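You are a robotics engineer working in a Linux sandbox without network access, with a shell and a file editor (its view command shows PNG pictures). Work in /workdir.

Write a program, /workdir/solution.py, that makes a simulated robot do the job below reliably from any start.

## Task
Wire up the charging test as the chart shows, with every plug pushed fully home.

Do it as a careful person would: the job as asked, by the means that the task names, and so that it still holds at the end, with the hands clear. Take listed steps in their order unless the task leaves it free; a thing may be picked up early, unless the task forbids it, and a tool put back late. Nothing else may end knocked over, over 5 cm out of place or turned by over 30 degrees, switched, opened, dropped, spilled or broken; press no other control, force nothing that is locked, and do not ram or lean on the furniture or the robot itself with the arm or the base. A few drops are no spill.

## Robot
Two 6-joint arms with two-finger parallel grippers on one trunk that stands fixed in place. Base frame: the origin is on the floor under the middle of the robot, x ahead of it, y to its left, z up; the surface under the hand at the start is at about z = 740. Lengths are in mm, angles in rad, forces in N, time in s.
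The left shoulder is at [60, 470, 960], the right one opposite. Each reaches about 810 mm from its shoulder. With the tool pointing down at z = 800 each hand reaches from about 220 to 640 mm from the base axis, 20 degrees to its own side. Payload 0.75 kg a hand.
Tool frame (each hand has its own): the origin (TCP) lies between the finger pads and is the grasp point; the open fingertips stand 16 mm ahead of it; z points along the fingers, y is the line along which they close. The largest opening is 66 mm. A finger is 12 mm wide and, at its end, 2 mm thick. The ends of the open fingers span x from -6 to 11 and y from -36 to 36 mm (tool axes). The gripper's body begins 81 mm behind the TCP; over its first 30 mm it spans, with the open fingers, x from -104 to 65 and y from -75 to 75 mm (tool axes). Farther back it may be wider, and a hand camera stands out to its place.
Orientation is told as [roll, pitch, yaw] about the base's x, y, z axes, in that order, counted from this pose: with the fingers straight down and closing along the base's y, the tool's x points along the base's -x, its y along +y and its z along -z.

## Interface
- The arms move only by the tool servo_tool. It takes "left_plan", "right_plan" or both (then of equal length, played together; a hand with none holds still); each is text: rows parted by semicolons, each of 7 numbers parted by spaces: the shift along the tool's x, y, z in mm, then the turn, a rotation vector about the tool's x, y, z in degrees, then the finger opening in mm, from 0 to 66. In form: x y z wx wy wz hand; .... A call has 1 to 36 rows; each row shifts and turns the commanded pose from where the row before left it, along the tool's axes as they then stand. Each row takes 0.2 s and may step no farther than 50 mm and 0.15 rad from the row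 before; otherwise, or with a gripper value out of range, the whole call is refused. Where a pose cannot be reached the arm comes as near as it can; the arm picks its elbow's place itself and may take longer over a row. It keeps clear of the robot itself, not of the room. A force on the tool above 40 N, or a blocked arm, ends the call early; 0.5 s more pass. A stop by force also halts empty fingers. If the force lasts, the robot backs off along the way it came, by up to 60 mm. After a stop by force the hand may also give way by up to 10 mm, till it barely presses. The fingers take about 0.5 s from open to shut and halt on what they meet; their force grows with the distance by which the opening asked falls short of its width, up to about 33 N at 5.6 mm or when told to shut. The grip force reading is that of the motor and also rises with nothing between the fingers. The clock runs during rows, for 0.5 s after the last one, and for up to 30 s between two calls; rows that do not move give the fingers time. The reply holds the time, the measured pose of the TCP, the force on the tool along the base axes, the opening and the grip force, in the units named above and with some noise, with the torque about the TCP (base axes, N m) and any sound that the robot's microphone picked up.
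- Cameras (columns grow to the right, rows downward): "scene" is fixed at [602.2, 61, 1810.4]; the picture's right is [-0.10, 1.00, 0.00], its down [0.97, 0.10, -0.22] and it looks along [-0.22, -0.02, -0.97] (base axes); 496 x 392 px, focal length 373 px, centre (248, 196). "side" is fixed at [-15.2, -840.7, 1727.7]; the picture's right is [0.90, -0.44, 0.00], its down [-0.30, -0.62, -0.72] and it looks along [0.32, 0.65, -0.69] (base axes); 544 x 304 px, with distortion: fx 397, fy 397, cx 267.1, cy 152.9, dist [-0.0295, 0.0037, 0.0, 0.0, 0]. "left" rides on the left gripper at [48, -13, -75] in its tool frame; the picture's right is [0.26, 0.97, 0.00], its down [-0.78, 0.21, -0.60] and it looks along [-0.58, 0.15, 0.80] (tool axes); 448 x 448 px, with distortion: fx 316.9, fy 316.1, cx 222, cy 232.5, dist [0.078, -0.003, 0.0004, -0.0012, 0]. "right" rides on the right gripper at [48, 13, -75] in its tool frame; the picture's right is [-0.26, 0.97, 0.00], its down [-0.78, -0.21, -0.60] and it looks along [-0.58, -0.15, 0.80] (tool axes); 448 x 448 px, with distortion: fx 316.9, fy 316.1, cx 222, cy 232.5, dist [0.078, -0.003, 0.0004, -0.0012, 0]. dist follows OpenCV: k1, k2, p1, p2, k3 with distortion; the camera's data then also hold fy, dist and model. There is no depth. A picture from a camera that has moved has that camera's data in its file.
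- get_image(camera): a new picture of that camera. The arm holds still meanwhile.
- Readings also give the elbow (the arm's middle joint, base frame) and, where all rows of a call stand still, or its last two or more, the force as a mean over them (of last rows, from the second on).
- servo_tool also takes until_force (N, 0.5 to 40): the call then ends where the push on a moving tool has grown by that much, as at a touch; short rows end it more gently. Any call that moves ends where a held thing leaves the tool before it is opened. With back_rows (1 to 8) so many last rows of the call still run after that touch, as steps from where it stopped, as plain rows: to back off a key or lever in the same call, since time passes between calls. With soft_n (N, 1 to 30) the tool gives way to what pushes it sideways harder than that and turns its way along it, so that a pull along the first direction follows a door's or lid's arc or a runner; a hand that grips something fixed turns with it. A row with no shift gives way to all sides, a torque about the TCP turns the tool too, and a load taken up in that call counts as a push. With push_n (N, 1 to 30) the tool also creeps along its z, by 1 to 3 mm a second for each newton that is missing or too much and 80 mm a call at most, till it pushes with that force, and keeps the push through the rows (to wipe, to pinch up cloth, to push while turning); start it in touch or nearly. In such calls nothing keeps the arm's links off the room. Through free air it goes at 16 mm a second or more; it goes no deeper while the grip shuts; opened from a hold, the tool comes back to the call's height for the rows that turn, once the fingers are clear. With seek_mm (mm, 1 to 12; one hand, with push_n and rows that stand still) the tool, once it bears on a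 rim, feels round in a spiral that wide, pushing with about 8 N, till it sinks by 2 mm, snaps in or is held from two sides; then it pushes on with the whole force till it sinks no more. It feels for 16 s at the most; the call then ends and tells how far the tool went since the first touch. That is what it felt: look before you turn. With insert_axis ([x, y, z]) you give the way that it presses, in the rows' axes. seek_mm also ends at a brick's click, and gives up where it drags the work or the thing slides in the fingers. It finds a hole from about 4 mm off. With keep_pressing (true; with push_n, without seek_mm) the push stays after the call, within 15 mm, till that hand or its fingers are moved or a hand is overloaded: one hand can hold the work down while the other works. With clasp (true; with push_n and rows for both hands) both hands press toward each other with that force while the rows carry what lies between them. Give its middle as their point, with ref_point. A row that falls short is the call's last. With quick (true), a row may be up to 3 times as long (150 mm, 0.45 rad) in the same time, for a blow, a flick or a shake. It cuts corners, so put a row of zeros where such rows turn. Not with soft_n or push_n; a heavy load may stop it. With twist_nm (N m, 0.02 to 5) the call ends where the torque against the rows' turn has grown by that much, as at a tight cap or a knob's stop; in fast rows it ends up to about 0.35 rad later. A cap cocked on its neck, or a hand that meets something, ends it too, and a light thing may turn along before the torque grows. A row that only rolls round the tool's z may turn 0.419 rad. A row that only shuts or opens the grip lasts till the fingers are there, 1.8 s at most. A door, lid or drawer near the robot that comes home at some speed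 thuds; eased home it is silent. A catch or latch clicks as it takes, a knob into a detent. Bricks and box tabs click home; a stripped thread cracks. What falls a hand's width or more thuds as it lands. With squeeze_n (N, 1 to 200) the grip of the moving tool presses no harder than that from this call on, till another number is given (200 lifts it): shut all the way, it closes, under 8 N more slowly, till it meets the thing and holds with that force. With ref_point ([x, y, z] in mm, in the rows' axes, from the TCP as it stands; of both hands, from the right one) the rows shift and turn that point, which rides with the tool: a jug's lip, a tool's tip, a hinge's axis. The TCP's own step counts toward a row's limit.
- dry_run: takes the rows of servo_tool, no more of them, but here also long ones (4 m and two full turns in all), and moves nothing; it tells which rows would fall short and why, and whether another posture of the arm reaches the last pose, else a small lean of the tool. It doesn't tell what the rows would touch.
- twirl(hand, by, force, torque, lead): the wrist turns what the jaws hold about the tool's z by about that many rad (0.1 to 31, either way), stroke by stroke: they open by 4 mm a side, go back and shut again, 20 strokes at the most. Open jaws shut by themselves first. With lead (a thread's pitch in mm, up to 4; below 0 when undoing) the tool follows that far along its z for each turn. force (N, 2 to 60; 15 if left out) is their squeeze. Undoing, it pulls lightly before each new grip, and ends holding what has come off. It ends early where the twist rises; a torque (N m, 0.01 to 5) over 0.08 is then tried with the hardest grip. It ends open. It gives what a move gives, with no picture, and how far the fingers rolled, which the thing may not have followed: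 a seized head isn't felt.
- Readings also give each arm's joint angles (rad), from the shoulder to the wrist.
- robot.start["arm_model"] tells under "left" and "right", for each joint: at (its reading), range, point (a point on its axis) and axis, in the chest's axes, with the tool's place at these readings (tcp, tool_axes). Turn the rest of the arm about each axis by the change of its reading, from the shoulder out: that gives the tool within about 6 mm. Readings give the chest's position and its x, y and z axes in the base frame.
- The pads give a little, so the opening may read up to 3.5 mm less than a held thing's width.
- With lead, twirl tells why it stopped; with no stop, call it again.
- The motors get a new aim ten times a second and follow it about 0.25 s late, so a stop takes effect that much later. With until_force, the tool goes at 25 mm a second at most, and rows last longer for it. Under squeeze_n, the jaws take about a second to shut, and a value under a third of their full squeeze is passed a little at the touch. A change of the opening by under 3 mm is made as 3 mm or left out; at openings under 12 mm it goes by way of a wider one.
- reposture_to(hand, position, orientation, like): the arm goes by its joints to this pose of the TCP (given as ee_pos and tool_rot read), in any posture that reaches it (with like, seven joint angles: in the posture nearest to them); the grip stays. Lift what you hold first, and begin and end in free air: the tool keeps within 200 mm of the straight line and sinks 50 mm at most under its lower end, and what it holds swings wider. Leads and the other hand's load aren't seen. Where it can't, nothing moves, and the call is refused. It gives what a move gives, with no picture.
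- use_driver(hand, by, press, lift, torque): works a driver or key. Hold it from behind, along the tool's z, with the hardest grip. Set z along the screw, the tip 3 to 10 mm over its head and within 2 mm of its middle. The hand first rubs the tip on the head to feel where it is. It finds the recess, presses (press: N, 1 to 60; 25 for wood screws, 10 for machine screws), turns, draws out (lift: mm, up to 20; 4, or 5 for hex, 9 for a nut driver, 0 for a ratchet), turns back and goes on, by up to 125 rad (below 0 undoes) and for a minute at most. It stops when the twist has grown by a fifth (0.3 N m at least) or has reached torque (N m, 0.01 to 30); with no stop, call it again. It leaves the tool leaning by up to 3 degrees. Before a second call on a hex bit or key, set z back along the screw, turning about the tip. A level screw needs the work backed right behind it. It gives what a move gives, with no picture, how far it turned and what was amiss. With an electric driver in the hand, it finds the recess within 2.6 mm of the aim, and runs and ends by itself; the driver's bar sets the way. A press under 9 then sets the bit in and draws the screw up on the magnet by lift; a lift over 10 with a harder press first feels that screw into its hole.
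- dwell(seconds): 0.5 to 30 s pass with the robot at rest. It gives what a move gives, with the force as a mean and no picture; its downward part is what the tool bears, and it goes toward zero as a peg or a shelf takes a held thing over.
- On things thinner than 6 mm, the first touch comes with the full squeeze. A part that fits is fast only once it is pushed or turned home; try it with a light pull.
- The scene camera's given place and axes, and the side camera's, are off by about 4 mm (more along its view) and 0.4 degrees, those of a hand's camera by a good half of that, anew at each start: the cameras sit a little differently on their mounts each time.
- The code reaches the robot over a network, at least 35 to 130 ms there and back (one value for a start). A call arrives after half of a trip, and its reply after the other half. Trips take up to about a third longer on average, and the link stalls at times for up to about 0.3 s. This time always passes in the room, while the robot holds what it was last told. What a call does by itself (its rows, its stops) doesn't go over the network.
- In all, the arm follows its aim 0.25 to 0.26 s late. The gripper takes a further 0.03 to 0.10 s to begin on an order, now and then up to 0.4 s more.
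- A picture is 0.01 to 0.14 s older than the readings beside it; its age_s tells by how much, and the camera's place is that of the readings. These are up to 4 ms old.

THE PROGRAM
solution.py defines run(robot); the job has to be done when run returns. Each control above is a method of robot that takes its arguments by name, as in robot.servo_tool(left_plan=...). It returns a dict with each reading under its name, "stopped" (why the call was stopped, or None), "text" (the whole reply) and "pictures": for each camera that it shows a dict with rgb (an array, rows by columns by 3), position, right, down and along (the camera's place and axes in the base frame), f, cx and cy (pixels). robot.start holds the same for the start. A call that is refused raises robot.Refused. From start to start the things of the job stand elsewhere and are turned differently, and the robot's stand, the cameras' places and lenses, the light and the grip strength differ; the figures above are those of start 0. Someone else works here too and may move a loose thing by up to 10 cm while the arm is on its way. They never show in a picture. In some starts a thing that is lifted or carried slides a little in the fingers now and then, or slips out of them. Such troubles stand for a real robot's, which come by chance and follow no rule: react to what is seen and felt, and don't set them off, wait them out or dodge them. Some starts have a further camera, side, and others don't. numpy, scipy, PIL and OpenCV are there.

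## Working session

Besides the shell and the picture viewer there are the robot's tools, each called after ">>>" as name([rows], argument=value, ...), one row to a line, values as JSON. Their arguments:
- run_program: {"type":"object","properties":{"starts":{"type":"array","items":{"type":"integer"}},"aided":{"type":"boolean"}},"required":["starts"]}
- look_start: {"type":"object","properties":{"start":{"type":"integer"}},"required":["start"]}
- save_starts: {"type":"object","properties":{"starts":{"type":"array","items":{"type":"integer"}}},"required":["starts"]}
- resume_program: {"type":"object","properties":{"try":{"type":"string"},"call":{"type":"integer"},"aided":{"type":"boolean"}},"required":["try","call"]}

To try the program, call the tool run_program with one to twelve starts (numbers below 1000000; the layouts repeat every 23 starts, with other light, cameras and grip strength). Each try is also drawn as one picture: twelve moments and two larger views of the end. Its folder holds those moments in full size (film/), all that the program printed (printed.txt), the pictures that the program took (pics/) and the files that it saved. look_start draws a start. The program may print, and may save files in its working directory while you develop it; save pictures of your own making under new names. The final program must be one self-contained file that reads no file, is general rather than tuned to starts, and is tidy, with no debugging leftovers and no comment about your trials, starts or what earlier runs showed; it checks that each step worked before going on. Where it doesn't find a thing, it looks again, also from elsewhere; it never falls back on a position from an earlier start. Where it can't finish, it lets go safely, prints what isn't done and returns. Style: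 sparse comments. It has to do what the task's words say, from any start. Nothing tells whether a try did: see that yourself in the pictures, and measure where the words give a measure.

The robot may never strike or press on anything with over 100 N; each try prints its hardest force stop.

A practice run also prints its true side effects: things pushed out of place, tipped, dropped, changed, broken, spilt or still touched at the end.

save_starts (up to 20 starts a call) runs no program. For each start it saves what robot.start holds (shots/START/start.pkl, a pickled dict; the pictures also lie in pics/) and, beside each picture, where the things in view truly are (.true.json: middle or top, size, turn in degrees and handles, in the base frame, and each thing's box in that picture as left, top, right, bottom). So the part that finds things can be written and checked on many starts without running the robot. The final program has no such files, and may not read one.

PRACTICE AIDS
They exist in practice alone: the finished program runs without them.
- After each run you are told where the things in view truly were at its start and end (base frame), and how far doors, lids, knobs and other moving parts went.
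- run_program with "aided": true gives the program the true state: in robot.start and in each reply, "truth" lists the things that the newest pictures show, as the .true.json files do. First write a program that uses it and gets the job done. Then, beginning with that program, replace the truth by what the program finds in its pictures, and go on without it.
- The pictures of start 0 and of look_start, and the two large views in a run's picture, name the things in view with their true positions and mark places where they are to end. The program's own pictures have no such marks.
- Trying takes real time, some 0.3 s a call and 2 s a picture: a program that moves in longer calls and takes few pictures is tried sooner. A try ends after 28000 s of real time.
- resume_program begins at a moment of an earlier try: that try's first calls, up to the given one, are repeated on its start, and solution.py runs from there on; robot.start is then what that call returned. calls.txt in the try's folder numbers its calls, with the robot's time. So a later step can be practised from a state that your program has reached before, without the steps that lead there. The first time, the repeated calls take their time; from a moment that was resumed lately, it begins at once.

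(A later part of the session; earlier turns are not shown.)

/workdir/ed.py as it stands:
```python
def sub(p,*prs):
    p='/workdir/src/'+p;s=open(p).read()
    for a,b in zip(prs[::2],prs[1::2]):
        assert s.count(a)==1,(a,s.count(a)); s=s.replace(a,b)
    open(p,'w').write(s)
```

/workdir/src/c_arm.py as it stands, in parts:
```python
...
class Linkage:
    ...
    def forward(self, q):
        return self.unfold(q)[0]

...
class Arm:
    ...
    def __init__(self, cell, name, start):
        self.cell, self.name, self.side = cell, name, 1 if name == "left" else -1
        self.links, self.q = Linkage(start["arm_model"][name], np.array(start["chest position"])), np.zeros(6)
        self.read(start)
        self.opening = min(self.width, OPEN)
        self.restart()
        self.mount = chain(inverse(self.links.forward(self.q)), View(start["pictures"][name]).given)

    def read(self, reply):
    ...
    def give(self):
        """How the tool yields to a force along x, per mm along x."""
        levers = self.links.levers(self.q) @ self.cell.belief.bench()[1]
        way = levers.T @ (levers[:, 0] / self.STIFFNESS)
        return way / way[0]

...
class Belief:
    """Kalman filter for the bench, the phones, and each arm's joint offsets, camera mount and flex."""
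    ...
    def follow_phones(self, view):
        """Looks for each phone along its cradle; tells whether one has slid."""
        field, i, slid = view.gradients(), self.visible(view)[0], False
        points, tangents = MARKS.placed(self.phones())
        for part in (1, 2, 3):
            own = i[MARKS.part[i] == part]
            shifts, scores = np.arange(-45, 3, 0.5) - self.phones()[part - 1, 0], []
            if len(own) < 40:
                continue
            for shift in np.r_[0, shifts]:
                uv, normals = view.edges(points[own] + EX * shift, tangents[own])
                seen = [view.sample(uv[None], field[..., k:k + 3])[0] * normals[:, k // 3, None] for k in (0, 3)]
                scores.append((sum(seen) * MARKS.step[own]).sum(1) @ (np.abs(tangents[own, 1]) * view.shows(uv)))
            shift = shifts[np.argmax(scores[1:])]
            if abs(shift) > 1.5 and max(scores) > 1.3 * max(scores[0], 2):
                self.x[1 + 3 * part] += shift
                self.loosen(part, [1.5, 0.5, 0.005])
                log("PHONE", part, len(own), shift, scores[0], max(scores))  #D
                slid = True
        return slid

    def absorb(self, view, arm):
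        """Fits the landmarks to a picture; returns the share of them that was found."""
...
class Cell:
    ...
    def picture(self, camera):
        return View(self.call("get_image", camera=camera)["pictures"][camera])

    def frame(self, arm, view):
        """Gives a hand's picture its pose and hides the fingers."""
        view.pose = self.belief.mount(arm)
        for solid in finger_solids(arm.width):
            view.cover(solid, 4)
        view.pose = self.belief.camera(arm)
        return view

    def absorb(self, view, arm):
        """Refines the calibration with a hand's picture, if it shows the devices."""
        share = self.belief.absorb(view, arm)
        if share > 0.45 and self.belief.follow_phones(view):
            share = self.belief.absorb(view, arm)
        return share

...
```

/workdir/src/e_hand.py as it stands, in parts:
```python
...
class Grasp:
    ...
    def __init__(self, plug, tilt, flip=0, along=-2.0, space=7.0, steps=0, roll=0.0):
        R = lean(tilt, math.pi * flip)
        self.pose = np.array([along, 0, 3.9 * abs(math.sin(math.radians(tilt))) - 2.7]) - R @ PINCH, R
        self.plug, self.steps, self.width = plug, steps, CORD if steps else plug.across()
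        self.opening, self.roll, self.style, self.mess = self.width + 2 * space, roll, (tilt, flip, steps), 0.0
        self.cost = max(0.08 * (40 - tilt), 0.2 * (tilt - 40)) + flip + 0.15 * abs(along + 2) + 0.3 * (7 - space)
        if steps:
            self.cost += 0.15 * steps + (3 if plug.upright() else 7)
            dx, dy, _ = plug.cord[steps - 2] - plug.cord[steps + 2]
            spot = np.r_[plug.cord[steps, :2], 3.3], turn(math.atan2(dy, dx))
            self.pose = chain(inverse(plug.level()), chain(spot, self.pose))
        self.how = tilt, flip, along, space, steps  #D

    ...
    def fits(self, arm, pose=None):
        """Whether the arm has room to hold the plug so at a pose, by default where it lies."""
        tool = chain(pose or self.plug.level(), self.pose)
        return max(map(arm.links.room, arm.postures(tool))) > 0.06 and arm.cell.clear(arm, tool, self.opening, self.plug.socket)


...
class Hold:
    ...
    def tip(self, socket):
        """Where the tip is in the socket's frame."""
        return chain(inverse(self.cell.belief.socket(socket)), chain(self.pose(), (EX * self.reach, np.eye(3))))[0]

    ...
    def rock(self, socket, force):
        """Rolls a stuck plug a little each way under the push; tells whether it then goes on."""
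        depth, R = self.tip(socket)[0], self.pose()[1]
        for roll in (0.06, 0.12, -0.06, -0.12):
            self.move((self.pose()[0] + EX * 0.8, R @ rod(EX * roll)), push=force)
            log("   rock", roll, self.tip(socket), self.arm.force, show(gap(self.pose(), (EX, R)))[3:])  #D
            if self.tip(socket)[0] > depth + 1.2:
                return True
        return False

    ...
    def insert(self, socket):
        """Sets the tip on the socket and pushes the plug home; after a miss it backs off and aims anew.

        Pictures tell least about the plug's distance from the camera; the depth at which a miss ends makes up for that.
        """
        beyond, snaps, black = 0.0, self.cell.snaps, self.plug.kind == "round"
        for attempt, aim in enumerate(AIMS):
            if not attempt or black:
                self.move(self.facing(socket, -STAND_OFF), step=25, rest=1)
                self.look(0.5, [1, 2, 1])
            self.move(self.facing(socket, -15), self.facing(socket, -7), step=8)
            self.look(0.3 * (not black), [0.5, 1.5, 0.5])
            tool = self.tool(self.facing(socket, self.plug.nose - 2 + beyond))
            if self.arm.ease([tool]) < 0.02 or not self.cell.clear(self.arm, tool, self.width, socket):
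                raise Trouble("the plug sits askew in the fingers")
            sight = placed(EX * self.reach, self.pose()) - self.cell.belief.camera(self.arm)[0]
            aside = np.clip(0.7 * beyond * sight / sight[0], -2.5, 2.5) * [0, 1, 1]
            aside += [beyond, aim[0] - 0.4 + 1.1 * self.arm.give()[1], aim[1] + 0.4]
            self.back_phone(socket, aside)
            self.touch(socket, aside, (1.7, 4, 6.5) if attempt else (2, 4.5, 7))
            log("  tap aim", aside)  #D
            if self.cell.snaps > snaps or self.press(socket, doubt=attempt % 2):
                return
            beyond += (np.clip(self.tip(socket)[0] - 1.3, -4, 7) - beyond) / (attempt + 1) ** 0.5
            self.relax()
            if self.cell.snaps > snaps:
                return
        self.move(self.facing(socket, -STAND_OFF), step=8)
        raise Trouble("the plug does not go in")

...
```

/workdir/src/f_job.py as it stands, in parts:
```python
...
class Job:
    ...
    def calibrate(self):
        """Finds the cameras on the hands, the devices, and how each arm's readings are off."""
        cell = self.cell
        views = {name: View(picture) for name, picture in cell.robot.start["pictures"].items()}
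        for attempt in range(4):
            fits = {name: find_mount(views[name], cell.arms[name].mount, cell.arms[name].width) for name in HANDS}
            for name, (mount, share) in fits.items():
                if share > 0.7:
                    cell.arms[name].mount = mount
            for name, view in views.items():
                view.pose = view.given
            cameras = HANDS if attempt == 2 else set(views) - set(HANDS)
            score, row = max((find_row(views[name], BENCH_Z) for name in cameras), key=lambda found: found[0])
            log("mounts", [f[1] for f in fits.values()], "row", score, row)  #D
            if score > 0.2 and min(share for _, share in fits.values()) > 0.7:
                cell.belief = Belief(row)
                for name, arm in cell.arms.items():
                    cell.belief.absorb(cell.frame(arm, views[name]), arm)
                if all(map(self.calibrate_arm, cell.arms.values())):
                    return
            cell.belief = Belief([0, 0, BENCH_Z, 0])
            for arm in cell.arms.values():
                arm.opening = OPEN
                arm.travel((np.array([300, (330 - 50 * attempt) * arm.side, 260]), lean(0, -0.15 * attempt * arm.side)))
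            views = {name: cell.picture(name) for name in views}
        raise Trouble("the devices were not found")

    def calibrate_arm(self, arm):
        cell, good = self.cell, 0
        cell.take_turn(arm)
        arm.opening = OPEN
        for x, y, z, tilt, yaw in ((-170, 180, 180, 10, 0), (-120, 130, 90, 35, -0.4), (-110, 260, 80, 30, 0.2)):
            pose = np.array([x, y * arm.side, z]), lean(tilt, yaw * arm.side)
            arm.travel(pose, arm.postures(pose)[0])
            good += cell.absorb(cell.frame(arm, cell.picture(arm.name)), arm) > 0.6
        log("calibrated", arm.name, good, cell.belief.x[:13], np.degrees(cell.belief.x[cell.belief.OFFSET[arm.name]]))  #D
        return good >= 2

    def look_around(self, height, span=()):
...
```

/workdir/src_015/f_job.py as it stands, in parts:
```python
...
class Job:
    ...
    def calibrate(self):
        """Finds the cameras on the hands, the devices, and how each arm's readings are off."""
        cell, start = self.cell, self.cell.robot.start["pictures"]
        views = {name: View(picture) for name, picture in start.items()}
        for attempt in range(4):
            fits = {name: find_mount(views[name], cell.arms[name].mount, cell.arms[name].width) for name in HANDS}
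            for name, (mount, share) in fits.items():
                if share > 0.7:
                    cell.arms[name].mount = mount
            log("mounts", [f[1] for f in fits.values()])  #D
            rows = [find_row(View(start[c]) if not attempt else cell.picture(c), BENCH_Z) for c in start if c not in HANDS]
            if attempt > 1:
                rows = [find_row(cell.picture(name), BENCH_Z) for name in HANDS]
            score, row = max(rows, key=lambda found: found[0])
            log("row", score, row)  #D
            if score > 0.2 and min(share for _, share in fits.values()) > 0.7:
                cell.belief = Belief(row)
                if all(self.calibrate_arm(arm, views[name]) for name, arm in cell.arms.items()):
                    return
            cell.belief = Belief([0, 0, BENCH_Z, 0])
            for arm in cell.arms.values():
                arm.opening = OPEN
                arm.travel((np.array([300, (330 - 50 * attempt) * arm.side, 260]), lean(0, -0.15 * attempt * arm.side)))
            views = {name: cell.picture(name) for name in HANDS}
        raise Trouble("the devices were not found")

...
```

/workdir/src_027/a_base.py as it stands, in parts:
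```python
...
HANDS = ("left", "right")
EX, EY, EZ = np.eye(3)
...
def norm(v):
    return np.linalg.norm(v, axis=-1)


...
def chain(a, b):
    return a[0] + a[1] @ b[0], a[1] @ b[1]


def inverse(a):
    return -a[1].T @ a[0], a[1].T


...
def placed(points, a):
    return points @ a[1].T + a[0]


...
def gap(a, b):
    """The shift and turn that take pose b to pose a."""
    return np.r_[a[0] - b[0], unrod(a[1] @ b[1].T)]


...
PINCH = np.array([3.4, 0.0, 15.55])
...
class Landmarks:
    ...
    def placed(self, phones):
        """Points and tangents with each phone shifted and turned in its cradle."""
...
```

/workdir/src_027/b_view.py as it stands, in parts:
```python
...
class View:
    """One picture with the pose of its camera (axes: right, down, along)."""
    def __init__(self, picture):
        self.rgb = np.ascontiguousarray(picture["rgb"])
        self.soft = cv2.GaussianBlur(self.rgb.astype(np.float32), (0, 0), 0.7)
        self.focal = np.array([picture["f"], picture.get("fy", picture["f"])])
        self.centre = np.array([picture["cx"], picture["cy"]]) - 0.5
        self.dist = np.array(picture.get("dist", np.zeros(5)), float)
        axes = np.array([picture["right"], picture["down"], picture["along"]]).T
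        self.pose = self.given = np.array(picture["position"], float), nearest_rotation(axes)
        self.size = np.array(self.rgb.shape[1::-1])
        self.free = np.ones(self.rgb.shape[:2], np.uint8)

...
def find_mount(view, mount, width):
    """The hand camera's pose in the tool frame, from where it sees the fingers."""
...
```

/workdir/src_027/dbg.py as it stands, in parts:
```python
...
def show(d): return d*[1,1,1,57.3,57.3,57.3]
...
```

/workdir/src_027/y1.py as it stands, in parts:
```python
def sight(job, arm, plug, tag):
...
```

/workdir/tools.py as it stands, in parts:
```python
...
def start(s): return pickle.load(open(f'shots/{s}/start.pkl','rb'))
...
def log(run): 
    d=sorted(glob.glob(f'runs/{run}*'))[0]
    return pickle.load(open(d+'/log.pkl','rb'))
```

```bash
cd /workdir && python3 taps.py 029 | cut -c1-170 | tail -40
```

```text
29 10 457 RED phone l 40 0 miss lin [-3.9 -0.1  0.3] tch [ 1.4 -1.   1.4] 2 end [ 3.1 -4.  -0.3] [ 2.9  3.   3.1]
29 10 468 RED phone l 40 1 HIT  lin [-2.1  1.1 -1.1] tch [ 1.6 -0.5  0. ] 1 end [ 9.3 -0.9  1.8] [ 3.8  5.4  9.3]
29 2  363 HUB 1     l 40 0 miss lin [-2.8  0.5  1.2] tch [ 1.  -0.6  1.9] 1 end [ 5.7  0.1  0.9] [ 1.5  5.   5.7  5.7]
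29 2  372 HUB 1     l 40 1 HIT  lin [ 0.8  0.  -0.8] tch [ 1.4 -1.  -1.3] 1 end [ 9.9  1.  -1.2] [ 4.4  5.9  9.9]
29 2  417 GREEN pho l 32 0 miss lin [-3.8  1.3 -0.5] tch [ 1.5 -0.8  0.1] 2 end [ 4.4 -1.8 -0.7] [ 4.   4.2  4.4]
29 2  428 GREEN pho l 32 1 miss lin [ 0.1 -0.2  0.2] tch [ 3.2 -1.1 -1.2] 1 end [ 4.6 -1.8 -1.6] [ 4.2  4.4  4.6]
29 2  441 GREEN pho l 32 2 HIT  lin [-0.2  0.6  0. ] tch [ 2.4  0.1 -1. ] 1 end [ 10.9   0.8   2.8] [  4.6   6.7  10.9]
29 2  486 HUB 2     l 40 0 miss lin [-5.  -0.1  0.1] tch [ 0.6 -1.3 -0. ] 1 end [ 1.6 -0.5 -0.7] [ 1.1  1.3  1.6]
29 2  496 HUB 2     l 40 1 HIT  lin [-4.3  0.8 -1.1] tch [ 0.6 -0.3 -0.4] 1 end [10.4  1.6 -0.4] [  3.8   6.3  10.4]
29 2  532 RED phone l 32 0 miss lin [-3.2  0.2  0.5] tch [ 2.5 -0.9  0.4] 2 end [ 4.5 -2.3 -0.7] [ 4.1  4.4  4.5]
29 2  543 RED phone l 32 1 HIT  lin [-0.1  0.6 -1.6] tch [ 3.5 -0.4 -0.8] 1 end [ 10.7   0.9   1.3] [  5.6   7.1  10.7]
29 4  151 HUB 3     r 40 0 miss lin [-5.2 -0.5 -1. ] tch [ 0.1 -1.7 -0.2] 1 end [ 1.1 -0.  -1.8] [ 0.5  1.   1.1]
29 4  159 HUB 3     r 40 1 HIT  lin [-4.  -1.3  0.4] tch [ 0.4 -0.4  0. ] 1 end [ 9.6  0.9 -0.2] [ 2.4  4.7  9.6]
29 4  286 YELLOW ph r 40 0 miss lin [-3.6 -3.1 -0.7] tch [ 0.  -1.4 -0.6] 1 end [ 2.8 -2.6 -0. ] [ 2.4  2.6  2.8]
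29 4  296 YELLOW ph r 40 1 HIT  lin [-1.7 -1.6  0.6] tch [ 2.2 -1.5 -0.1] 1 end [ 9.4  0.5  4.4] [ 3.5  4.6  5.8  9.4]
29 5  86 YELLOW ph r 40 0 miss lin [-5.8 -1.3  0.7] tch [ 1.1 -1.8 -0.3] 1 end [ 1.6 -1.1 -0.9] [ 1.5  1.5  1.6]
29 5  96 YELLOW ph r 40 1 HIT  lin [-1.9 -1.5 -0.1] tch [ 0.4  0.4  0.4] 1 end [ 8.3  0.4  4.9] [ 2.4  4.3  5.2  8.3]
29 5  143 HUB IN    r 40 0 miss lin [-3.9 -2.1 -0.7] tch [ 0.9 -2.2  1.4] 1 end [ 6.6 -0.5  1.3] [ 2.2  2.1  2.8  6.6]
29 5  153 HUB IN    r 40 1 HIT  lin [ 1.5 -1.7 -0.7] tch [ 2.6  0.3 -0.3] 1 end [11.4  1.2 -0.1] [  4.7   6.7  11.4]
29 5  193 SUPPLY OU r 40 0 miss lin [-4.5 -2.2  1.4] tch [ 0.1 -2.1 -0.7] 1 end [ 3.4 -2.7 -0.8] [ 3.3  3.3  3.4]
29 5  205 SUPPLY OU r 40 1 HIT  lin [-1.5 -0.9  0.1] tch [ 1.8  1.7 -0.7] 1 end [12.7  1.2 -0.9] [  5.6   8.2  12.7]
29 5  248 HUB 3     l 40 0 miss lin [-3.5 -1.6  1.1] tch [ 1.4 -2.7  1.1] 2 end [ 1.9 -3.9 -0.3] [ 1.6  1.8  1.9]
29 5  259 HUB 3     l 40 1 miss lin [-0.7 -0.2  2.2] tch [ 1.4 -2.3  1.5] 1 end [ 2.1 -3.3  1.2] [ 1.8  1.9  2.1]
29 5  273 HUB 3     l 40 2 miss lin [-2.8  1.1  1.5] tch [ 1.  -0.5  0.5] 1 end [ 2.1 -1.6 -0.1] [ 2.   2.   2.1]
29 5  281 HUB 3     l 40 3 miss lin [-2.8  0.5 -1.3] tch [ 1.7 -1.2 -1.4] 1 end [ 2.3 -2.1 -2.3] [ 2.   2.2  2.3]
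29 5  294 HUB 3     l 40 4 HIT  lin [-1.6  1.7  0.7] tch [ 1.6  1.1 -0.4] 1 end [10.8  0.7 -0.8] [  5.4   6.5  10.8]
29 5  405 GREEN pho l 40 0 miss lin [-4.8  0.6  0.2] tch [ 0.8 -2.1 -0.7] 1 end [ 2.2 -2.7 -2.7] [ 2.   2.1  2.2]
29 5  415 GREEN pho l 40 1 HIT  lin [-2.1  0.2 -0.7] tch [ 0.8 -0.7 -0.2] 1 end [ 8.7  0.   1.2] [ 2.8  5.   8.7]
29 5  494 HUB 2     l 40 0 miss lin [-3.9  1.8 -0.7] tch [ 0.6 -3.3 -0.9] 1 end [ 0.6 -4.5 -2.9] [ 0.5  0.5  0.6]
29 5  504 HUB 2     l 40 1 miss lin [-2.3  1.3  1.9] tch [ 0.8 -1.5  0.2] 2 end [ 1.1 -3.  -1.9] [ 0.9  1.1  1.1]
29 5  519 HUB 2     l 40 2 HIT  lin [-3.7  0.1  3. ] tch [ 0.6 -1.1  0.3] 2 end [ 9.8  0.3 -0. ] [ 3.3  5.4  9.8]
29 7  258 GREEN pho l 24 0 miss lin [-2.5  0.1  1.2] tch [ 1.1 -1.6 -0.3] 1 end [ 2.7 -1.9  0. ] [ 2.5  2.5  2.7]
29 7  268 GREEN pho l 24 1 HIT  lin [-3.  -0.4 -1.2] tch [ 2.1 -0.8  0.2] 1 end [ 9.2  0.6  1.9] [ 3.5  5.3  9.2]
29 7  313 HUB 2     l 40 0 miss lin [-2.6  0.3  0.9] tch [ 1.8 -0.9  0.7] 2 end [ 6.   0.2  0.8] [ 5.1  5.6  6. ]
29 7  324 HUB 2     l 40 1 HIT  lin [ 1.3 -0.2  0. ] tch [ 2.1 -0.4 -0.2] 1 end [ 9.1  0.9  0.4] [ 4.5  5.2  9.1]
round right 14 first hit 0.86 inside [ 7.6 -0.3 -0.4] [ 1.5  0.4  0.6]
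wide left 16 first hit 0.69 inside [ 5.   0.4  0. ] [ 0.8  0.4  0.6]
wide right 13 first hit 0.92 inside [ 6.9 -0.3 -0.3] [ 0.8  0.6  0.5]
narrow left 14 first hit 0.64 inside [ 4.3 -0.3  0.1] [ 0.7  0.5  0.6]
narrow right 14 first hit 0.79 inside [ 4.4  0.2  0.2] [ 0.9  0.5  0.5]
```

```bash
cd /workdir && grep -H "absorb" runs/01[5-9]*/say.txt runs/02*/say.txt | awk -F'[][]' '$2+0<=20' | cut -c1-100 | head -30; grep -H PHONE runs/*/say.txt | awk '{print $1,$3,$4,int($5),int($6),int($7)}' | cut -c6- | head -40; python3 - <<'EOF'
import pickle,glob
print(sorted({(round(float(pickle.load(open(f,'rb'))['left_width'])),round(float(pickle.load(open(f,'rb'))['right_width']))) for f in glob.glob('/workdir/shots/*/start.pkl')}))
EOF
```

```text
runs/017_start13/say.txt:[13] absorb right n 672 blur 2.3 share 0.11
runs/017_start13/say.txt:[16] absorb right n 405 blur 5.5 share 0.19
runs/017_start9/say.txt:[0] absorb right n 490 blur 19.6 share 0.27
runs/019_start3/say.txt:[3] absorb right n 557 blur 1.4 share 0.57
runs/019_start3/say.txt:[11] absorb right n 159 blur 1.5 share 0.36
runs/019_start3/say.txt:[13] absorb right n 115 blur 1.4 share 0.42
runs/020_start3/say.txt:[3] absorb right n 573 blur 1.1 share 0.59
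runs/020_start3/say.txt:[11] absorb right n 126 blur 1.5 share 0.61
runs/020_start3/say.txt:[14] absorb right n 126 blur 1.5 share 0.05
runs/020_start3/say.txt:[16] absorb right n 31 blur 1.6 share 0.10
runs/021_start3/say.txt:[3] absorb right n 565 blur 1.1 share 0.57
runs/021_start3/say.txt:[11] absorb right n 102 blur 1.5 share 0.49
runs/021_start3/say.txt:[14] absorb right n 109 blur 1.5 share 0.05
runs/022_start3/say.txt:[3] absorb left n 632 blur 1.1 share 0.46
runs/022_start3/say.txt:[14] absorb left n 164 blur 1.3 share 0.65
runs/022_start3/say.txt:[16] absorb left n 127 blur 0.9 share 0.63
runs/022_start3/say.txt:[18] absorb left n 169 blur 0.5 share 0.66
runs/025_start3/say.txt:[3] absorb left n 629 blur 1.1 share 0.44
runs/026_start13/say.txt:[13] absorb right n 666 blur 2.3 share 0.14
runs/026_start13/say.txt:[16] absorb right n 418 blur 5.5 share 0.19
runs/028_start13/say.txt:[13] absorb right n 668 blur 2.3 share 0.20
runs/028_start13/say.txt:[16] absorb right n 431 blur 5.5 share 0.21
runs/029_start13/say.txt:[13] absorb right n 671 blur 2.3 share 0.61
runs/029_start13/say.txt:[20] absorb right n 314 blur 1.8 share 0.39
015_start0/say.txt:[13] 3 97 -12 -11 28
017_start9/say.txt:[13] 3 130 -27 -16 38
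018_start10/say.txt:[193] 3 104 2 2 4
018_start8/say.txt:[13] 3 116 -29 -11 27
018_start8/say.txt:[143] 3 62 10 -2 12
018_start8/say.txt:[147] 3 87 -7 0 32
018_start8/say.txt:[165] 3 44 13 0 15
027_start10/say.txt:[336] 2 42 -15 -4 10
027_start10/say.txt:[348] 2 75 -11 -4 22
027_start8/say.txt:[13] 3 116 -29 -11 27
027_start8/say.txt:[149] 3 67 -3 2 24
029_start5/say.txt:[320] 2 58 -17 0 3
029_start5/say.txt:[329] 2 89 17 -9 29
[(66, 66)]
```

```bash
cd /workdir && python3 - <<'EOF'
from ed import sub
sub('c_arm.py',
'''        self.mount = chain(inverse(self.links.forward(self.q)), View(start["pictures"][name]).given)
''',
'''        self.backdrop = View(start["pictures"][name])
        self.mount = self.nominal_mount = chain(inverse(self.links.forward(self.q)), self.backdrop.pose)

    def find_camera(self, view):
        """Fits the camera's mount to the open fingers; returns by how much that corrects it.

        The dark fingers stand out best where each pixel is the brightest of several pictures.
        """
        self.backdrop.soft = np.maximum(self.backdrop.soft, view.soft)
        before, (mount, share) = self.mount, find_mount(self.backdrop, self.nominal_mount, self.width)
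        log("mount", self.name, "%.2f" % share, show(gap(mount, before)))  #D
        if share < 0.7:
            return math.inf
        self.mount = mount
        return norm(placed(PINCH, inverse(mount)) - placed(PINCH, inverse(before)))
''',
'''max(scores) > 1.3 * max(scores[0], 2):''','''max(scores) > max(1.3 * scores[0], 0.12 * len(own)):''')
sub('b_view.py','self.pose = self.given = np.array','self.pose = np.array')
sub('f_job.py',
'''            fits = {name: find_mount(views[name], cell.arms[name].mount, cell.arms[name].width) for name in HANDS}
            for name, (mount, share) in fits.items():
                if share > 0.7:
                    cell.arms[name].mount = mount
            for name, view in views.items():
                view.pose = view.given
''','',
'''            log("mounts", [f[1] for f in fits.values()], "row", score, row)  #D
            if score > 0.2 and min(share for _, share in fits.values()) > 0.7:
                cell.belief = Belief(row)
                for name, arm in cell.arms.items():
                    cell.belief.absorb(cell.frame(arm, views[name]), arm)
                if all(map(self.calibrate_arm, cell.arms.values())):
                    return
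''',
'''            log("row", score, row)  #D
            if score > 0.2:
                cell.belief = Belief(row)
                for name, arm in cell.arms.items():
                    arm.find_camera(views[name])
                    cell.belief.absorb(cell.frame(arm, views[name]), arm)
                if all(self.calibrate_arm(arm, 0.6 - 0.1 * attempt) for arm in cell.arms.values()):
                    return
''',
'''    def calibrate_arm(self, arm):
        cell, good = self.cell, 0
''','''    def calibrate_arm(self, arm, least):
        """Looks at the devices from three sides; tells whether each picture shows that share of their landmarks."""
        cell = self.cell
''',
'''            good += cell.absorb(cell.frame(arm, cell.picture(arm.name)), arm) > 0.6
        log("calibrated", arm.name, good, cell''','''            view = cell.picture(arm.name)
            if arm.find_camera(view) > 1 or cell.absorb(cell.frame(arm, view), arm) < least:
                log("RECALIBRATE", arm.name)  #D
                return False
        log("calibrated", arm.name, cell''',
'''        return good >= 2
''','''        return True
''')
sub('e_hand.py',
'''        beyond, snaps, black = 0.0, self.cell.snaps, self.plug.kind == "round"
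''','''        beyond, drift, snaps, black = 0.0, np.zeros(3), self.cell.snaps, self.plug.kind == "round"
''',
'''            aside = np.clip(0.7 * beyond * sight / sight[0], -2.5, 2.5) * [0, 1, 1]
            aside += [beyond, aim[0] - 0.4 + 1.1 * self.arm.give()[1], aim[1] + 0.4]
''','''            spot = np.clip(0.7 * beyond * sight / sight[0], -2.5, 2.5) * [0, 1, 1] + [beyond, *aim]
            aside = spot - drift + [0, 1.1 * self.arm.give()[1] - 0.2, 0.4]
''',
'''            log("  tap aim", aside)  #D
''','''            drift = np.clip(drift + 0.5 * (self.tip(socket) - spot - 0.4 * EY), -2.5, 2.5) * [0, 1, 1]
            log("  tap aim", aside)  #D
''')
EOF
grep -n "given" src/[a-f]*.py rep.py off.py tools.py q6.py | head; sed -i 's/REFUSED\\|Error/REFUSED\\|RECALIBRATE\\|Error/' st.sh; ./mk.sh a_ b_ c_ d_ e_ f_
```

```text
src/b_view.py:116:    outline(pose) gives points, tangents and colour steps; doubt is the covariance of the given pose.
src/c_arm.py:107:        """Takes up the robot's commanded posture: the given one, or else the one it has sagged from."""
src/c_arm.py:234:        """Corrects the pose till the given point of the tool is close to its place."""
```

>>> run_program(starts=[13,32,12,14,15,39,40,18,20,21,45])

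```text
start 13: the program did not end by itself; ended at 379 s after 240 calls; force stops 0; side effects: none; picture: runs/030_start13/film.png
truly, at the start (base frame, mm): charging lead middle [306.0, 300.0, 742.0]; wide plug middle [398.0, 346.0, 744.0], turned -94.0 degrees; narrow plug middle [391.0, 242.0, 744.0], turned -94.0 degrees; charging lead middle [228.0, 157.0, 742.0]; wide plug middle [316.0, 211.0, 744.0], turned -89.0 degrees; narrow plug middle [318.0, 107.0, 744.0], turned -89.0 degrees; charging lead middle [273.0, -55.0, 742.0]; wide plug middle [370.0, -19.0, 744.0], turned -101.0 degrees; narrow plug middle [351.0, -122.0, 744.0], turned -101.0 degrees; charging lead middle [256.0, -455.0, 742.0]; wide plug middle [309.0, -366.0, 744.0], turned -62.0 degrees; narrow plug middle [359.0, -458.0, 744.0], turned -62.0 degrees; power lead middle [269.0, -207.0, 742.0]; round plug middle [368.0, -177.0, 745.0], turned -103.0 degrees; round plug middle [345.0, -278.0, 745.0], turned -103.0 degrees; cased phone middle [511.0, 113.0, 776.0], turned -90.0 degrees
truly, at the end (base frame, mm): charging lead middle [306.0, 300.0, 742.0]; wide plug middle [398.0, 346.0, 744.0], turned -94.0 degrees; narrow plug middle [391.0, 242.0, 744.0], turned -94.0 degrees; charging lead middle [228.0, 157.0, 742.0]; wide plug middle [316.0, 211.0, 744.0], turned -89.0 degrees; narrow plug middle [318.0, 107.0, 744.0], turned -89.0 degrees; charging lead middle [273.0, -55.0, 742.0]; wide plug middle [370.0, -19.0, 744.0], turned -101.0 degrees; narrow plug middle [351.0, -122.0, 744.0], turned -101.0 degrees; charging lead middle [339.0, -329.0, 758.0]; wide plug middle [427.0, -288.0, 776.0], turned -90.0 degrees; narrow plug middle [427.0, -368.0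, 775.0], turned -90.0 degrees; power lead middle [338.0, -129.0, 759.0]; round plug middle [427.0, -90.0, 776.0], turned -90.0 degrees; round plug middle [427.0, -170.0, 776.0], turned -90.0 degrees; cased phone middle [511.0, -368.0, 776.0], turned -90.0 degrees

start 32: the program ran to its end; ended at 784 s after 516 calls; force stops 0; side effects: none; picture: runs/030_start32/film.png
truly, at the start (base frame, mm): charging lead middle [407.0, 338.0, 742.0]; wide plug middle [511.0, 336.0, 744.0], turned -122.0 degrees; narrow plug middle [456.0, 247.0, 744.0], turned -122.0 degrees; charging lead middle [361.0, 48.0, 742.0]; wide plug middle [447.0, 93.0, 744.0], turned -94.0 degrees; narrow plug middle [439.0, -11.0, 744.0], turned -94.0 degrees; charging lead middle [266.0, 91.0, 740.0]; wide plug middle [367.0, 112.0, 744.0], turned -109.0 degrees; narrow plug middle [333.0, 14.0, 744.0], turned -109.0 degrees; charging lead middle [256.0, -193.0, 738.0]; wide plug middle [358.0, -184.0, 744.0], turned -116.0 degrees; narrow plug middle [313.0, -278.0, 744.0], turned -116.0 degrees; power lead middle [365.0, -222.0, 745.0]; round plug middle [428.0, -143.0, 745.0], turned -68.0 degrees; round plug middle [468.0, -239.0, 745.0], turned -68.0 degrees; cased phone middle [611.0, 255.0, 776.0], turned -90.0 degrees
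truly, at the end (base frame, mm): charging lead middle [465.0, 152.0, 758.0]; wide plug middle [526.0, 40.0, 776.0], turned -91.0 degrees; narrow plug middle [526.0, 255.0, 776.0], turned -90.0 degrees; charging lead middle [457.0, -104.0, 768.0]; wide plug middle [526.0, 0.0, 776.0], turned -89.0 degrees; narrow plug middle [527.0, -198.0, 776.0], turned -90.0 degrees; charging lead middle [463.0, 149.0, 764.0]; wide plug middle [527.0, 80.0, 776.0], turned -90.0 degrees; narrow plug middle [527.0, 163.0, 776.0], turned -90.0 degrees; charging lead middle [440.0, -278.0, 759.0]; wide plug middle [526.0, -238.0, 776.0], turned -90.0 degrees; narrow plug middle [527.0, -319.0, 776.0], turned -90.0 degrees; power lead middle [439.0, -77.0, 758.0]; round plug middle [527.0, -40.0, 776.0], turned -89.0 degrees; round plug middle [527.0, -120.0, 776.0], turned -90.0 degrees; cased phone middle [611.0, -318.0, 776.0], turned -90.0 degrees

start 12: the program ran to its end; ended at 689 s after 450 calls; force stops 0; side effects: none; picture: runs/030_start12/film.png
truly, at the start (base frame, mm): charging lead middle [282.0, 290.0, 742.0]; wide plug middle [385.0, 278.0, 744.0], turned -127.0 degrees; narrow plug middle [322.0, 195.0, 744.0], turned -127.0 degrees; charging lead middle [334.0, 116.0, 742.0]; wide plug middle [436.0, 104.0, 744.0], turned -128.0 degrees; narrow plug middle [373.0, 21.0, 744.0], turned -128.0 degrees; charging lead middle [276.0, -92.0, 742.0]; wide plug middle [359.0, -32.0, 744.0], turned -85.0 degrees; narrow plug middle [369.0, -135.0, 744.0], turned -85.0 degrees; charging lead middle [284.0, -332.0, 742.0]; wide plug middle [356.0, -259.0, 744.0], turned -75.0 degrees; narrow plug middle [383.0, -359.0, 744.0], turned -75.0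 degrees; power lead middle [267.0, -168.0, 743.0]; round plug middle [327.0, -83.0, 745.0], turned -65.0 degrees; round plug middle [370.0, -178.0, 745.0], turned -66.0 degrees; cased phone middle [561.0, 113.0, 776.0], turned -90.0 degrees
truly, at the end (base frame, mm): charging lead middle [408.0, 101.0, 769.0]; wide plug middle [476.0, -9.0, 776.0], turned -91.0 degrees; narrow plug middle [477.0, 205.0, 776.0], turned -90.0 degrees; charging lead middle [407.0, 53.0, 759.0]; wide plug middle [476.0, 30.0, 776.0], turned -90.0 degrees; narrow plug middle [477.0, 113.0, 776.0], turned -90.0 degrees; charging lead middle [402.0, -148.0, 765.0]; wide plug middle [476.0, -50.0, 776.0], turned -89.0 degrees; narrow plug middle [477.0, -248.0, 776.0], turned -90.0 degrees; charging lead middle [390.0, -328.0, 758.0]; wide plug middle [476.0, -288.0, 776.0], turned -90.0 degrees; narrow plug middle [477.0, -368.0, 776.0], turned -90.0 degrees; power lead middle [389.0, -132.0, 757.0]; round plug middle [477.0, -90.0, 776.0], turned -90.0 degrees; round plug middle [476.0, -171.0, 776.0], turned -88.0 degrees; speaker cover middle [468.0, 550.0, 754.0], turned -90.0 degrees

start 14: the program ran to its end; ended at 675 s after 424 calls; force stops 0; side effects: none; picture: runs/030_start14/film.png
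truly, at the start (base frame, mm): charging lead middle [273.0, 286.0, 743.0]; wide plug middle [370.0, 323.0, 744.0], turned -100.0 degrees; narrow plug middle [351.0, 220.0, 744.0], turned -100.0 degrees; charging lead middle [321.0, 217.0, 742.0]; wide plug middle [422.0, 237.0, 744.0], turned -109.0 degrees; narrow plug middle [388.0, 139.0, 744.0], turned -109.0 degrees; charging lead middle [312.0, 3.0, 742.0]; wide plug middle [390.0, 62.0, 744.0], turned -78.0 degrees; narrow plug middle [412.0, -39.0, 744.0], turned -78.0 degrees; charging lead middle [309.0, -233.0, 742.0]; wide plug middle [402.0, -191.0, 744.0], turned -96.0 degrees; narrow plug middle [393.0, -291.0, 744.0], turned -95.0 degrees; power lead middle [277.0, -119.0, 742.0]; round plug middle [342.0, -51.0, 745.0], turned -75.0 degrees; round plug middle [378.0, -121.0, 745.0], turned -64.0 degrees; cased phone middle [541.0, -268.0, 776.0], turned -90.0 degrees
truly, at the end (base frame, mm): charging lead middle [410.0, 198.0, 765.0]; wide plug middle [476.0, 91.0, 776.0], turned -91.0 degrees; narrow plug middle [476.0, 305.0, 776.0], turned -90.0 degrees; charging lead middle [409.0, 193.0, 759.0]; wide plug middle [476.0, 130.0, 776.0], turned -91.0 degrees; narrow plug middle [477.0, 213.0, 776.0], turned -90.0 degrees; charging lead middle [403.0, -42.0, 758.0]; wide plug middle [476.0, 50.0, 776.0], turned -88.0 degrees; narrow plug middle [476.0, -147.0, 776.0], turned -93.0 degrees; charging lead middle [390.0, -229.0, 758.0]; wide plug middle [476.0, -188.0, 776.0], turned -90.0 degrees; narrow plug middle [477.0, -269.0, 776.0], turned -90.0 degrees; power lead middle [389.0, -30.0, 758.0]; round plug middle [476.0, 10.0, 775.0], turned -90.0 degrees; round plug middle [477.0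, -70.0, 776.0], turned -90.0 degrees; cased phone middle [561.0, 305.0, 776.0], turned -90.0 degrees
truly, parts that move: blue return box left inner wall turns from 90 (shut) to 0 (open) degrees: 0 at the start, 0 to 0 on the way, 0 at the end

start 15: the program ran to its end; ended at 736 s after 446 calls; force stops 0; side effects: none; picture: runs/030_start15/film.png
truly, at the start (base frame, mm): charging lead middle [413.0, 312.0, 742.0]; wide plug middle [516.0, 323.0, 744.0], turned -116.0 degrees; narrow plug middle [471.0, 229.0, 744.0], turned -113.0 degrees; charging lead middle [354.0, 233.0, 743.0]; wide plug middle [451.0, 269.0, 745.0], turned -100.0 degrees; narrow plug middle [432.0, 167.0, 744.0], turned -99.0 degrees; charging lead middle [334.0, 114.0, 742.0]; wide plug middle [436.0, 125.0, 744.0], turned -114.0 degrees; narrow plug middle [393.0, 31.0, 744.0], turned -114.0 degrees; charging lead middle [282.0, -188.0, 741.0]; wide plug middle [385.0, -200.0, 744.0], turned -127.0 degrees; narrow plug middle [322.0, -283.0, 744.0], turned -127.0 degrees; power lead middle [359.0, -87.0, 742.0]; round plug middle [436.0, -18.0, 745.0], turned -78.0 degrees; round plug middle [457.0, -119.0, 745.0], turned -78.0 degrees; cased phone middle [611.0, 163.0, 776.0], turned -90.0 degrees
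truly, at the end (base frame, mm): charging lead middle [460.0, 148.0, 765.0]; wide plug middle [526.0, 41.0, 776.0], turned -92.0 degrees; narrow plug middle [527.0, 255.0, 776.0], turned -90.0 degrees; charging lead middle [458.0, 142.0, 759.0]; wide plug middle [526.0, 81.0, 776.0], turned -91.0 degrees; narrow plug middle [527.0, 163.0, 776.0], turned -90.0 degrees; charging lead middle [451.0, -98.0, 766.0]; wide plug middle [526.0, 0.0, 776.0], turned -90.0 degrees; narrow plug middle [527.0, -198.0, 776.0], turned -91.0 degrees; charging lead middle [440.0, -278.0, 759.0]; wide plug middle [526.0, -238.0, 777.0], turned -90.0 degrees; narrow plug middle [527.0, -319.0, 776.0], turned -89.0 degrees; power lead middle [439.0, -80.0, 757.0]; round plug middle [527.0, -40.0, 776.0], turned -89.0 degrees; round plug middle [527.0, -120.0, 776.0], turned -90.0 degrees; speaker cover middle [518.0, 600.0, 754.0], turned -90.0 degrees

start 39: the program ran to its end; ended at 648 s after 451 calls; force stops 0; side effects: none; picture: runs/030_start39/film.png
truly, at the start (base frame, mm): charging lead middle [290.0, 214.0, 742.0]; wide plug middle [391.0, 236.0, 744.0], turned -108.0 degrees; narrow plug middle [358.0, 137.0, 744.0], turned -108.0 degrees; charging lead middle [283.0, 93.0, 743.0]; wide plug middle [334.0, 183.0, 745.0], turned -61.0 degrees; narrow plug middle [385.0, 92.0, 744.0], turned -61.0 degrees; charging lead middle [350.0, 27.0, 742.0]; wide plug middle [446.0, 83.0, 744.0], turned -99.0 degrees; narrow plug middle [430.0, -19.0, 744.0], turned -99.0 degrees; charging lead middle [306.0, -312.0, 742.0]; wide plug middle [400.0, -272.0, 744.0], turned -97.0 degrees; narrow plug middle [387.0, -375.0, 744.0], turned -97.0 degrees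; power lead middle [261.0, -123.0, 742.0]; round plug middle [325.0, -41.0, 745.0], turned -68.0 degrees; round plug middle [363.0, -138.0, 745.0], turned -68.0 degrees; cased phone middle [561.0, -318.0, 776.0], turned -90.0 degrees
truly, at the end (base frame, mm): charging lead middle [413.0, 154.0, 764.0]; wide plug middle [477.0, 40.0, 776.0], turned -90.0 degrees; narrow plug middle [477.0, 255.0, 776.0], turned -90.0 degrees; charging lead middle [404.0, 137.0, 759.0]; wide plug middle [476.0, 80.0, 776.0], turned -90.0 degrees; narrow plug middle [477.0, 163.0, 776.0], turned -90.0 degrees; charging lead middle [402.0, -106.0, 765.0]; wide plug middle [477.0, 0.0, 776.0], turned -90.0 degrees; narrow plug middle [477.0, -198.0, 776.0], turned -90.0 degrees; charging lead middle [390.0, -278.0, 758.0]; wide plug middle [476.0, -238.0, 776.0], turned -91.0 degrees; narrow plug middle [477.0, -318.0, 776.0], turned -90.0 degrees; power lead middle [389.0, -80.0, 757.0]; round plug middle [477.0, -40.0, 776.0], turned -90.0 degrees; round plug middle [477.0, -120.0, 776.0], turned -89.0 degrees; cased phone middle [561.0, -318.0, 776.0], turned -90.0 degrees

start 40: the program ran to its end; ended at 700 s after 439 calls; force stops 0; side effects: none; picture: runs/030_start40/film.png
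truly, at the start (base frame, mm): charging lead middle [387.0, 312.0, 742.0]; wide plug middle [482.0, 352.0, 744.0], turned -98.0 degrees; narrow plug middle [469.0, 249.0, 744.0], turned -97.0 degrees; charging lead middle [377.0, 134.0, 742.0]; wide plug middle [466.0, 187.0, 744.0], turned -90.0 degrees; narrow plug middle [466.0, 83.0, 744.0], turned -90.0 degrees; charging lead middle [259.0, -33.0, 743.0]; wide plug middle [353.0, 11.0, 744.0], turned -95.0 degrees; narrow plug middle [341.0, -96.0, 745.0], turned -97.0 degrees; charging lead middle [255.0, -294.0, 742.0]; wide plug middle [342.0, -239.0, 744.0], turned -89.0 degrees; narrow plug middle [344.0, -343.0, 744.0], turned -89.0 degrees; power lead middle [320.0, -100.0, 742.0]; round plug middle [417.0, -62.0, 745.0], turned -99.0 degrees; round plug middle [401.0, -165.0, 745.0], turned -99.0 degrees; cased phone middle [561.0, 113.0, 776.0], turned -90.0 degrees
truly, at the end (base frame, mm): charging lead middle [411.0, 98.0, 765.0]; wide plug middle [476.0, -10.0, 776.0], turned -91.0 degrees; narrow plug middle [477.0, 205.0, 776.0], turned -90.0 degrees; charging lead middle [408.0, 92.0, 759.0]; wide plug middle [476.0, 30.0, 776.0], turned -90.0 degrees; narrow plug middle [477.0, 113.0, 776.0], turned -90.0 degrees; charging lead middle [403.0, -150.0, 765.0]; wide plug middle [476.0, -51.0, 776.0], turned -89.0 degrees; narrow plug middle [477.0, -248.0, 776.0], turned -90.0 degrees; charging lead middle [390.0, -328.0, 758.0]; wide plug middle [476.0, -288.0, 776.0], turned -90.0 degrees; narrow plug middle [477.0, -368.0, 776.0], turned -90.0 degrees; power lead middle [390.0, -124.0, 760.0]; round plug middle [476.0, -90.0, 777.0], turned -90.0 degrees; round plug middle [476.0, -170.0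, 776.0], turned -89.0 degrees; speaker cover middle [468.0, 550.0, 754.0], turned -90.0 degrees

start 18: the program ran to its end; ended at 783 s after 504 calls; force stops 0; side effects: none; picture: runs/030_start18/film.png
truly, at the start (base frame, mm): charging lead middle [348.0, 208.0, 742.0]; wide plug middle [436.0, 263.0, 744.0], turned -89.0 degrees; narrow plug middle [438.0, 159.0, 744.0], turned -89.0 degrees; charging lead middle [336.0, 26.0, 743.0]; wide plug middle [425.0, 75.0, 744.0], turned -91.0 degrees; narrow plug middle [425.0, -28.0, 744.0], turned -93.0 degrees; charging lead middle [393.0, 0.0, 742.0]; wide plug middle [485.0, 46.0, 744.0], turned -94.0 degrees; narrow plug middle [477.0, -58.0, 744.0], turned -95.0 degrees; charging lead middle [256.0, -275.0, 739.0]; wide plug middle [358.0, -263.0, 744.0], turned -114.0 degrees; narrow plug middle [316.0, -358.0, 744.0], turned -114.0 degrees; power lead middle [253.0, -237.0, 738.0]; round plug middle [352.0, -208.0, 745.0], turned -104.0 degrees; round plug middle [327.0, -309.0, 745.0], turned -104.0 degrees; cased phone middle [611.0, 63.0, 776.0], turned -90.0 degrees
truly, at the end (base frame, mm): charging lead middle [466.0, 41.0, 763.0]; wide plug middle [526.0, -60.0, 776.0], turned -90.0 degrees; narrow plug middle [527.0, 155.0, 776.0], turned -90.0 degrees; charging lead middle [455.0, 38.0, 758.0]; wide plug middle [526.0, -20.0, 776.0], turned -91.0 degrees; narrow plug middle [527.0, 64.0, 776.0], turned -90.0 degrees; charging lead middle [451.0, -200.0, 765.0]; wide plug middle [526.0, -100.0, 776.0], turned -89.0 degrees; narrow plug middle [527.0, -298.0, 776.0], turned -91.0 degrees; charging lead middle [440.0, -378.0, 759.0]; wide plug middle [526.0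, -338.0, 776.0], turned -90.0 degrees; narrow plug middle [527.0, -418.0, 776.0], turned -90.0 degrees; power lead middle [439.0, -181.0, 757.0]; round plug middle [527.0, -140.0, 776.0], turned -89.0 degrees; round plug middle [527.0, -220.0, 776.0], turned -88.0 degrees; cased phone middle [611.0, -418.0, 776.0], turned -90.0 degrees

start 20: the program did not end by itself; ended at 199 s after 120 calls; force stops 0; side effects: none; picture: runs/030_start20/film.png
truly, at the start (base frame, mm): charging lead middle [424.0, 293.0, 742.0]; wide plug middle [520.0, 330.0, 744.0], turned -100.0 degrees; narrow plug middle [502.0, 227.0, 744.0], turned -100.0 degrees; charging lead middle [365.0, 37.0, 742.0]; wide plug middle [422.0, 115.0, 744.0], turned -61.0 degrees; narrow plug middle [472.0, 23.0, 744.0], turned -61.0 degrees; charging lead middle [317.0, -97.0, 742.0]; wide plug middle [380.0, -16.0, 744.0], turned -68.0 degrees; narrow plug middle [421.0, -112.0, 744.0], turned -71.0 degrees; charging lead middle [343.0, -403.0, 742.0]; wide plug middle [440.0, -369.0, 744.0], turned -102.0 degrees; narrow plug middle [419.0, -471.0, 744.0], turned -102.0 degrees; power lead middle [310.0, -205.0, 742.0]; round plug middle [401.0, -152.0, 745.0], turned -87.0 degrees; round plug middle [399.0, -256.0, 745.0], turned -91.0 degrees; cased phone middle [611.0, 113.0, 776.0], turned -90.0 degrees
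truly, at the end (base frame, mm): charging lead middle [424.0, 293.0, 742.0]; wide plug middle [520.0, 330.0, 744.0], turned -100.0 degrees; narrow plug middle [502.0, 227.0, 744.0], turned -100.0 degrees; charging lead middle [365.0, 37.0, 742.0]; wide plug middle [422.0, 115.0, 744.0], turned -61.0 degrees; narrow plug middle [472.0, 23.0, 744.0], turned -61.0 degrees; charging lead middle [317.0, -97.0, 742.0]; wide plug middle [380.0, -16.0, 744.0], turned -68.0 degrees; narrow plug middle [421.0, -112.0, 744.0], turned -71.0 degrees; charging lead middle [343.0, -403.0, 742.0]; wide plug middle [440.0, -369.0, 744.0], turned -102.0 degrees; narrow plug middle [419.0, -471.0, 744.0], turned -102.0 degrees; power lead middle [438.0, -130.0, 760.0]; round plug middle [526.0, -90.0, 776.0], turned -88.0 degrees; round plug middle [527.0, -170.0, 776.0], turned -89.0 degrees; cased phone middle [611.0, -368.0, 776.0], turned -90.0 degrees

start 21: the program ran to its end; ended at 842 s after 535 calls; force stops 0; side effects: none; picture: runs/030_start21/film.png
truly, at the start (base frame, mm): charging lead middle [311.0, 390.0, 742.0]; wide plug middle [393.0, 452.0, 744.0], turned -84.0 degrees; narrow plug middle [405.0, 349.0, 744.0], turned -84.0 degrees; charging lead middle [285.0, 274.0, 743.0]; wide plug middle [335.0, 364.0, 745.0], turned -60.0 degrees; narrow plug middle [388.0, 274.0, 744.0], turned -60.0 degrees; charging lead middle [274.0, 36.0, 742.0]; wide plug middle [317.0, 127.0, 744.0], turned -57.0 degrees; narrow plug middle [378.0, 43.0, 744.0], turned -55.0 degrees; charging lead middle [336.0, -155.0, 742.0]; wide plug middle [386.0, -65.0, 744.0], turned -60.0 degrees; narrow plug middle [438.0, -155.0, 744.0], turned -60.0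 degrees; power lead middle [251.0, -65.0, 743.0]; round plug middle [344.0, -14.0, 746.0], turned -89.0 degrees; round plug middle [338.0, -118.0, 746.0], turned -91.0 degrees; cased phone middle [554.0, 355.0, 776.0], turned -90.0 degrees
truly, at the end (base frame, mm): charging lead middle [413.0, 246.0, 761.0]; wide plug middle [476.0, 141.0, 776.0], turned -91.0 degrees; narrow plug middle [477.0, 355.0, 776.0], turned -90.0 degrees; charging lead middle [406.0, 204.0, 759.0]; wide plug middle [476.0, 181.0, 776.0], turned -91.0 degrees; narrow plug middle [477.0, 263.0, 776.0], turned -90.0 degrees; charging lead middle [403.0, 1.0, 760.0]; wide plug middle [476.0, 100.0, 776.0], turned -90.0 degrees; narrow plug middle [477.0, -98.0, 776.0], turned -90.0 degrees; charging lead middle [390.0, -178.0, 758.0]; wide plug middle [477.0, -138.0, 776.0], turned -90.0 degrees; narrow plug middle [477.0, -218.0, 776.0], turned -90.0 degrees; power lead middle [389.0, 23.0, 759.0]; round plug middle [476.0, 61.0, 777.0], turned -92.0 degrees; round plug middle [477.0, -20.0, 776.0], turned -89.0 degrees; blue return box left inner wall middle [373.0, -603.0, 741.0], turned to 0.0 degrees (shut 90.0, open 0.0)
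truly, parts that move: blue return box left inner wall turns from 90 (shut) to 0 (open) degrees: 0 at the start, 0 to 0 on the way, 0 at the end

start 45: the program ran to its end; ended at 651 s after 437 calls; force stops 0; side effects: none; picture: runs/030_start45/film.png
truly, at the start (base frame, mm): charging lead middle [409.0, 338.0, 742.0]; wide plug middle [497.0, 391.0, 744.0], turned -90.0 degrees; narrow plug middle [498.0, 287.0, 744.0], turned -90.0 degrees; charging lead middle [397.0, 185.0, 742.0]; wide plug middle [475.0, 253.0, 744.0], turned -80.0 degrees; narrow plug middle [494.0, 150.0, 744.0], turned -80.0 degrees; charging lead middle [327.0, 41.0, 742.0]; wide plug middle [408.0, 104.0, 744.0], turned -83.0 degrees; narrow plug middle [422.0, 1.0, 744.0], turned -82.0 degrees; charging lead middle [381.0, -335.0, 742.0]; wide plug middle [477.0, -298.0, 744.0], turned -100.0 degrees; narrow plug middle [460.0, -401.0, 744.0], turned -100.0 degrees; power lead middle [317.0, -119.0, 742.0]; round plug middle [398.0, -54.0, 745.0], turned -81.0 degrees; round plug middle [413.0, -157.0, 745.0], turned -81.0 degrees; cased phone middle [611.0, -318.0, 776.0], turned -90.0 degrees
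truly, at the end (base frame, mm): charging lead middle [461.0, 147.0, 764.0]; wide plug middle [527.0, 40.0, 776.0], turned -90.0 degrees; narrow plug middle [527.0, 255.0, 776.0], turned -90.0 degrees; charging lead middle [456.0, 138.0, 759.0]; wide plug middle [526.0, 80.0, 776.0], turned -90.0 degrees; narrow plug middle [527.0, 163.0, 776.0], turned -90.0 degrees; charging lead middle [451.0, -100.0, 766.0]; wide plug middle [526.0, -1.0, 776.0], turned -89.0 degrees; narrow plug middle [527.0, -198.0, 776.0], turned -91.0 degrees; charging lead middle [440.0, -279.0, 758.0]; wide plug middle [526.0, -238.0, 776.0], turned -90.0 degrees; narrow plug middle [527.0, -318.0, 776.0], turned -90.0 degrees; power lead middle [439.0, -80.0, 757.0]; round plug middle [527.0, -40.0, 776.0], turned -89.0 degrees; round plug middle [527.0, -120.0, 776.0], turned -90.0 degrees; speaker cover middle [518.0, 600.0, 754.0], turned -90.0 degrees
```

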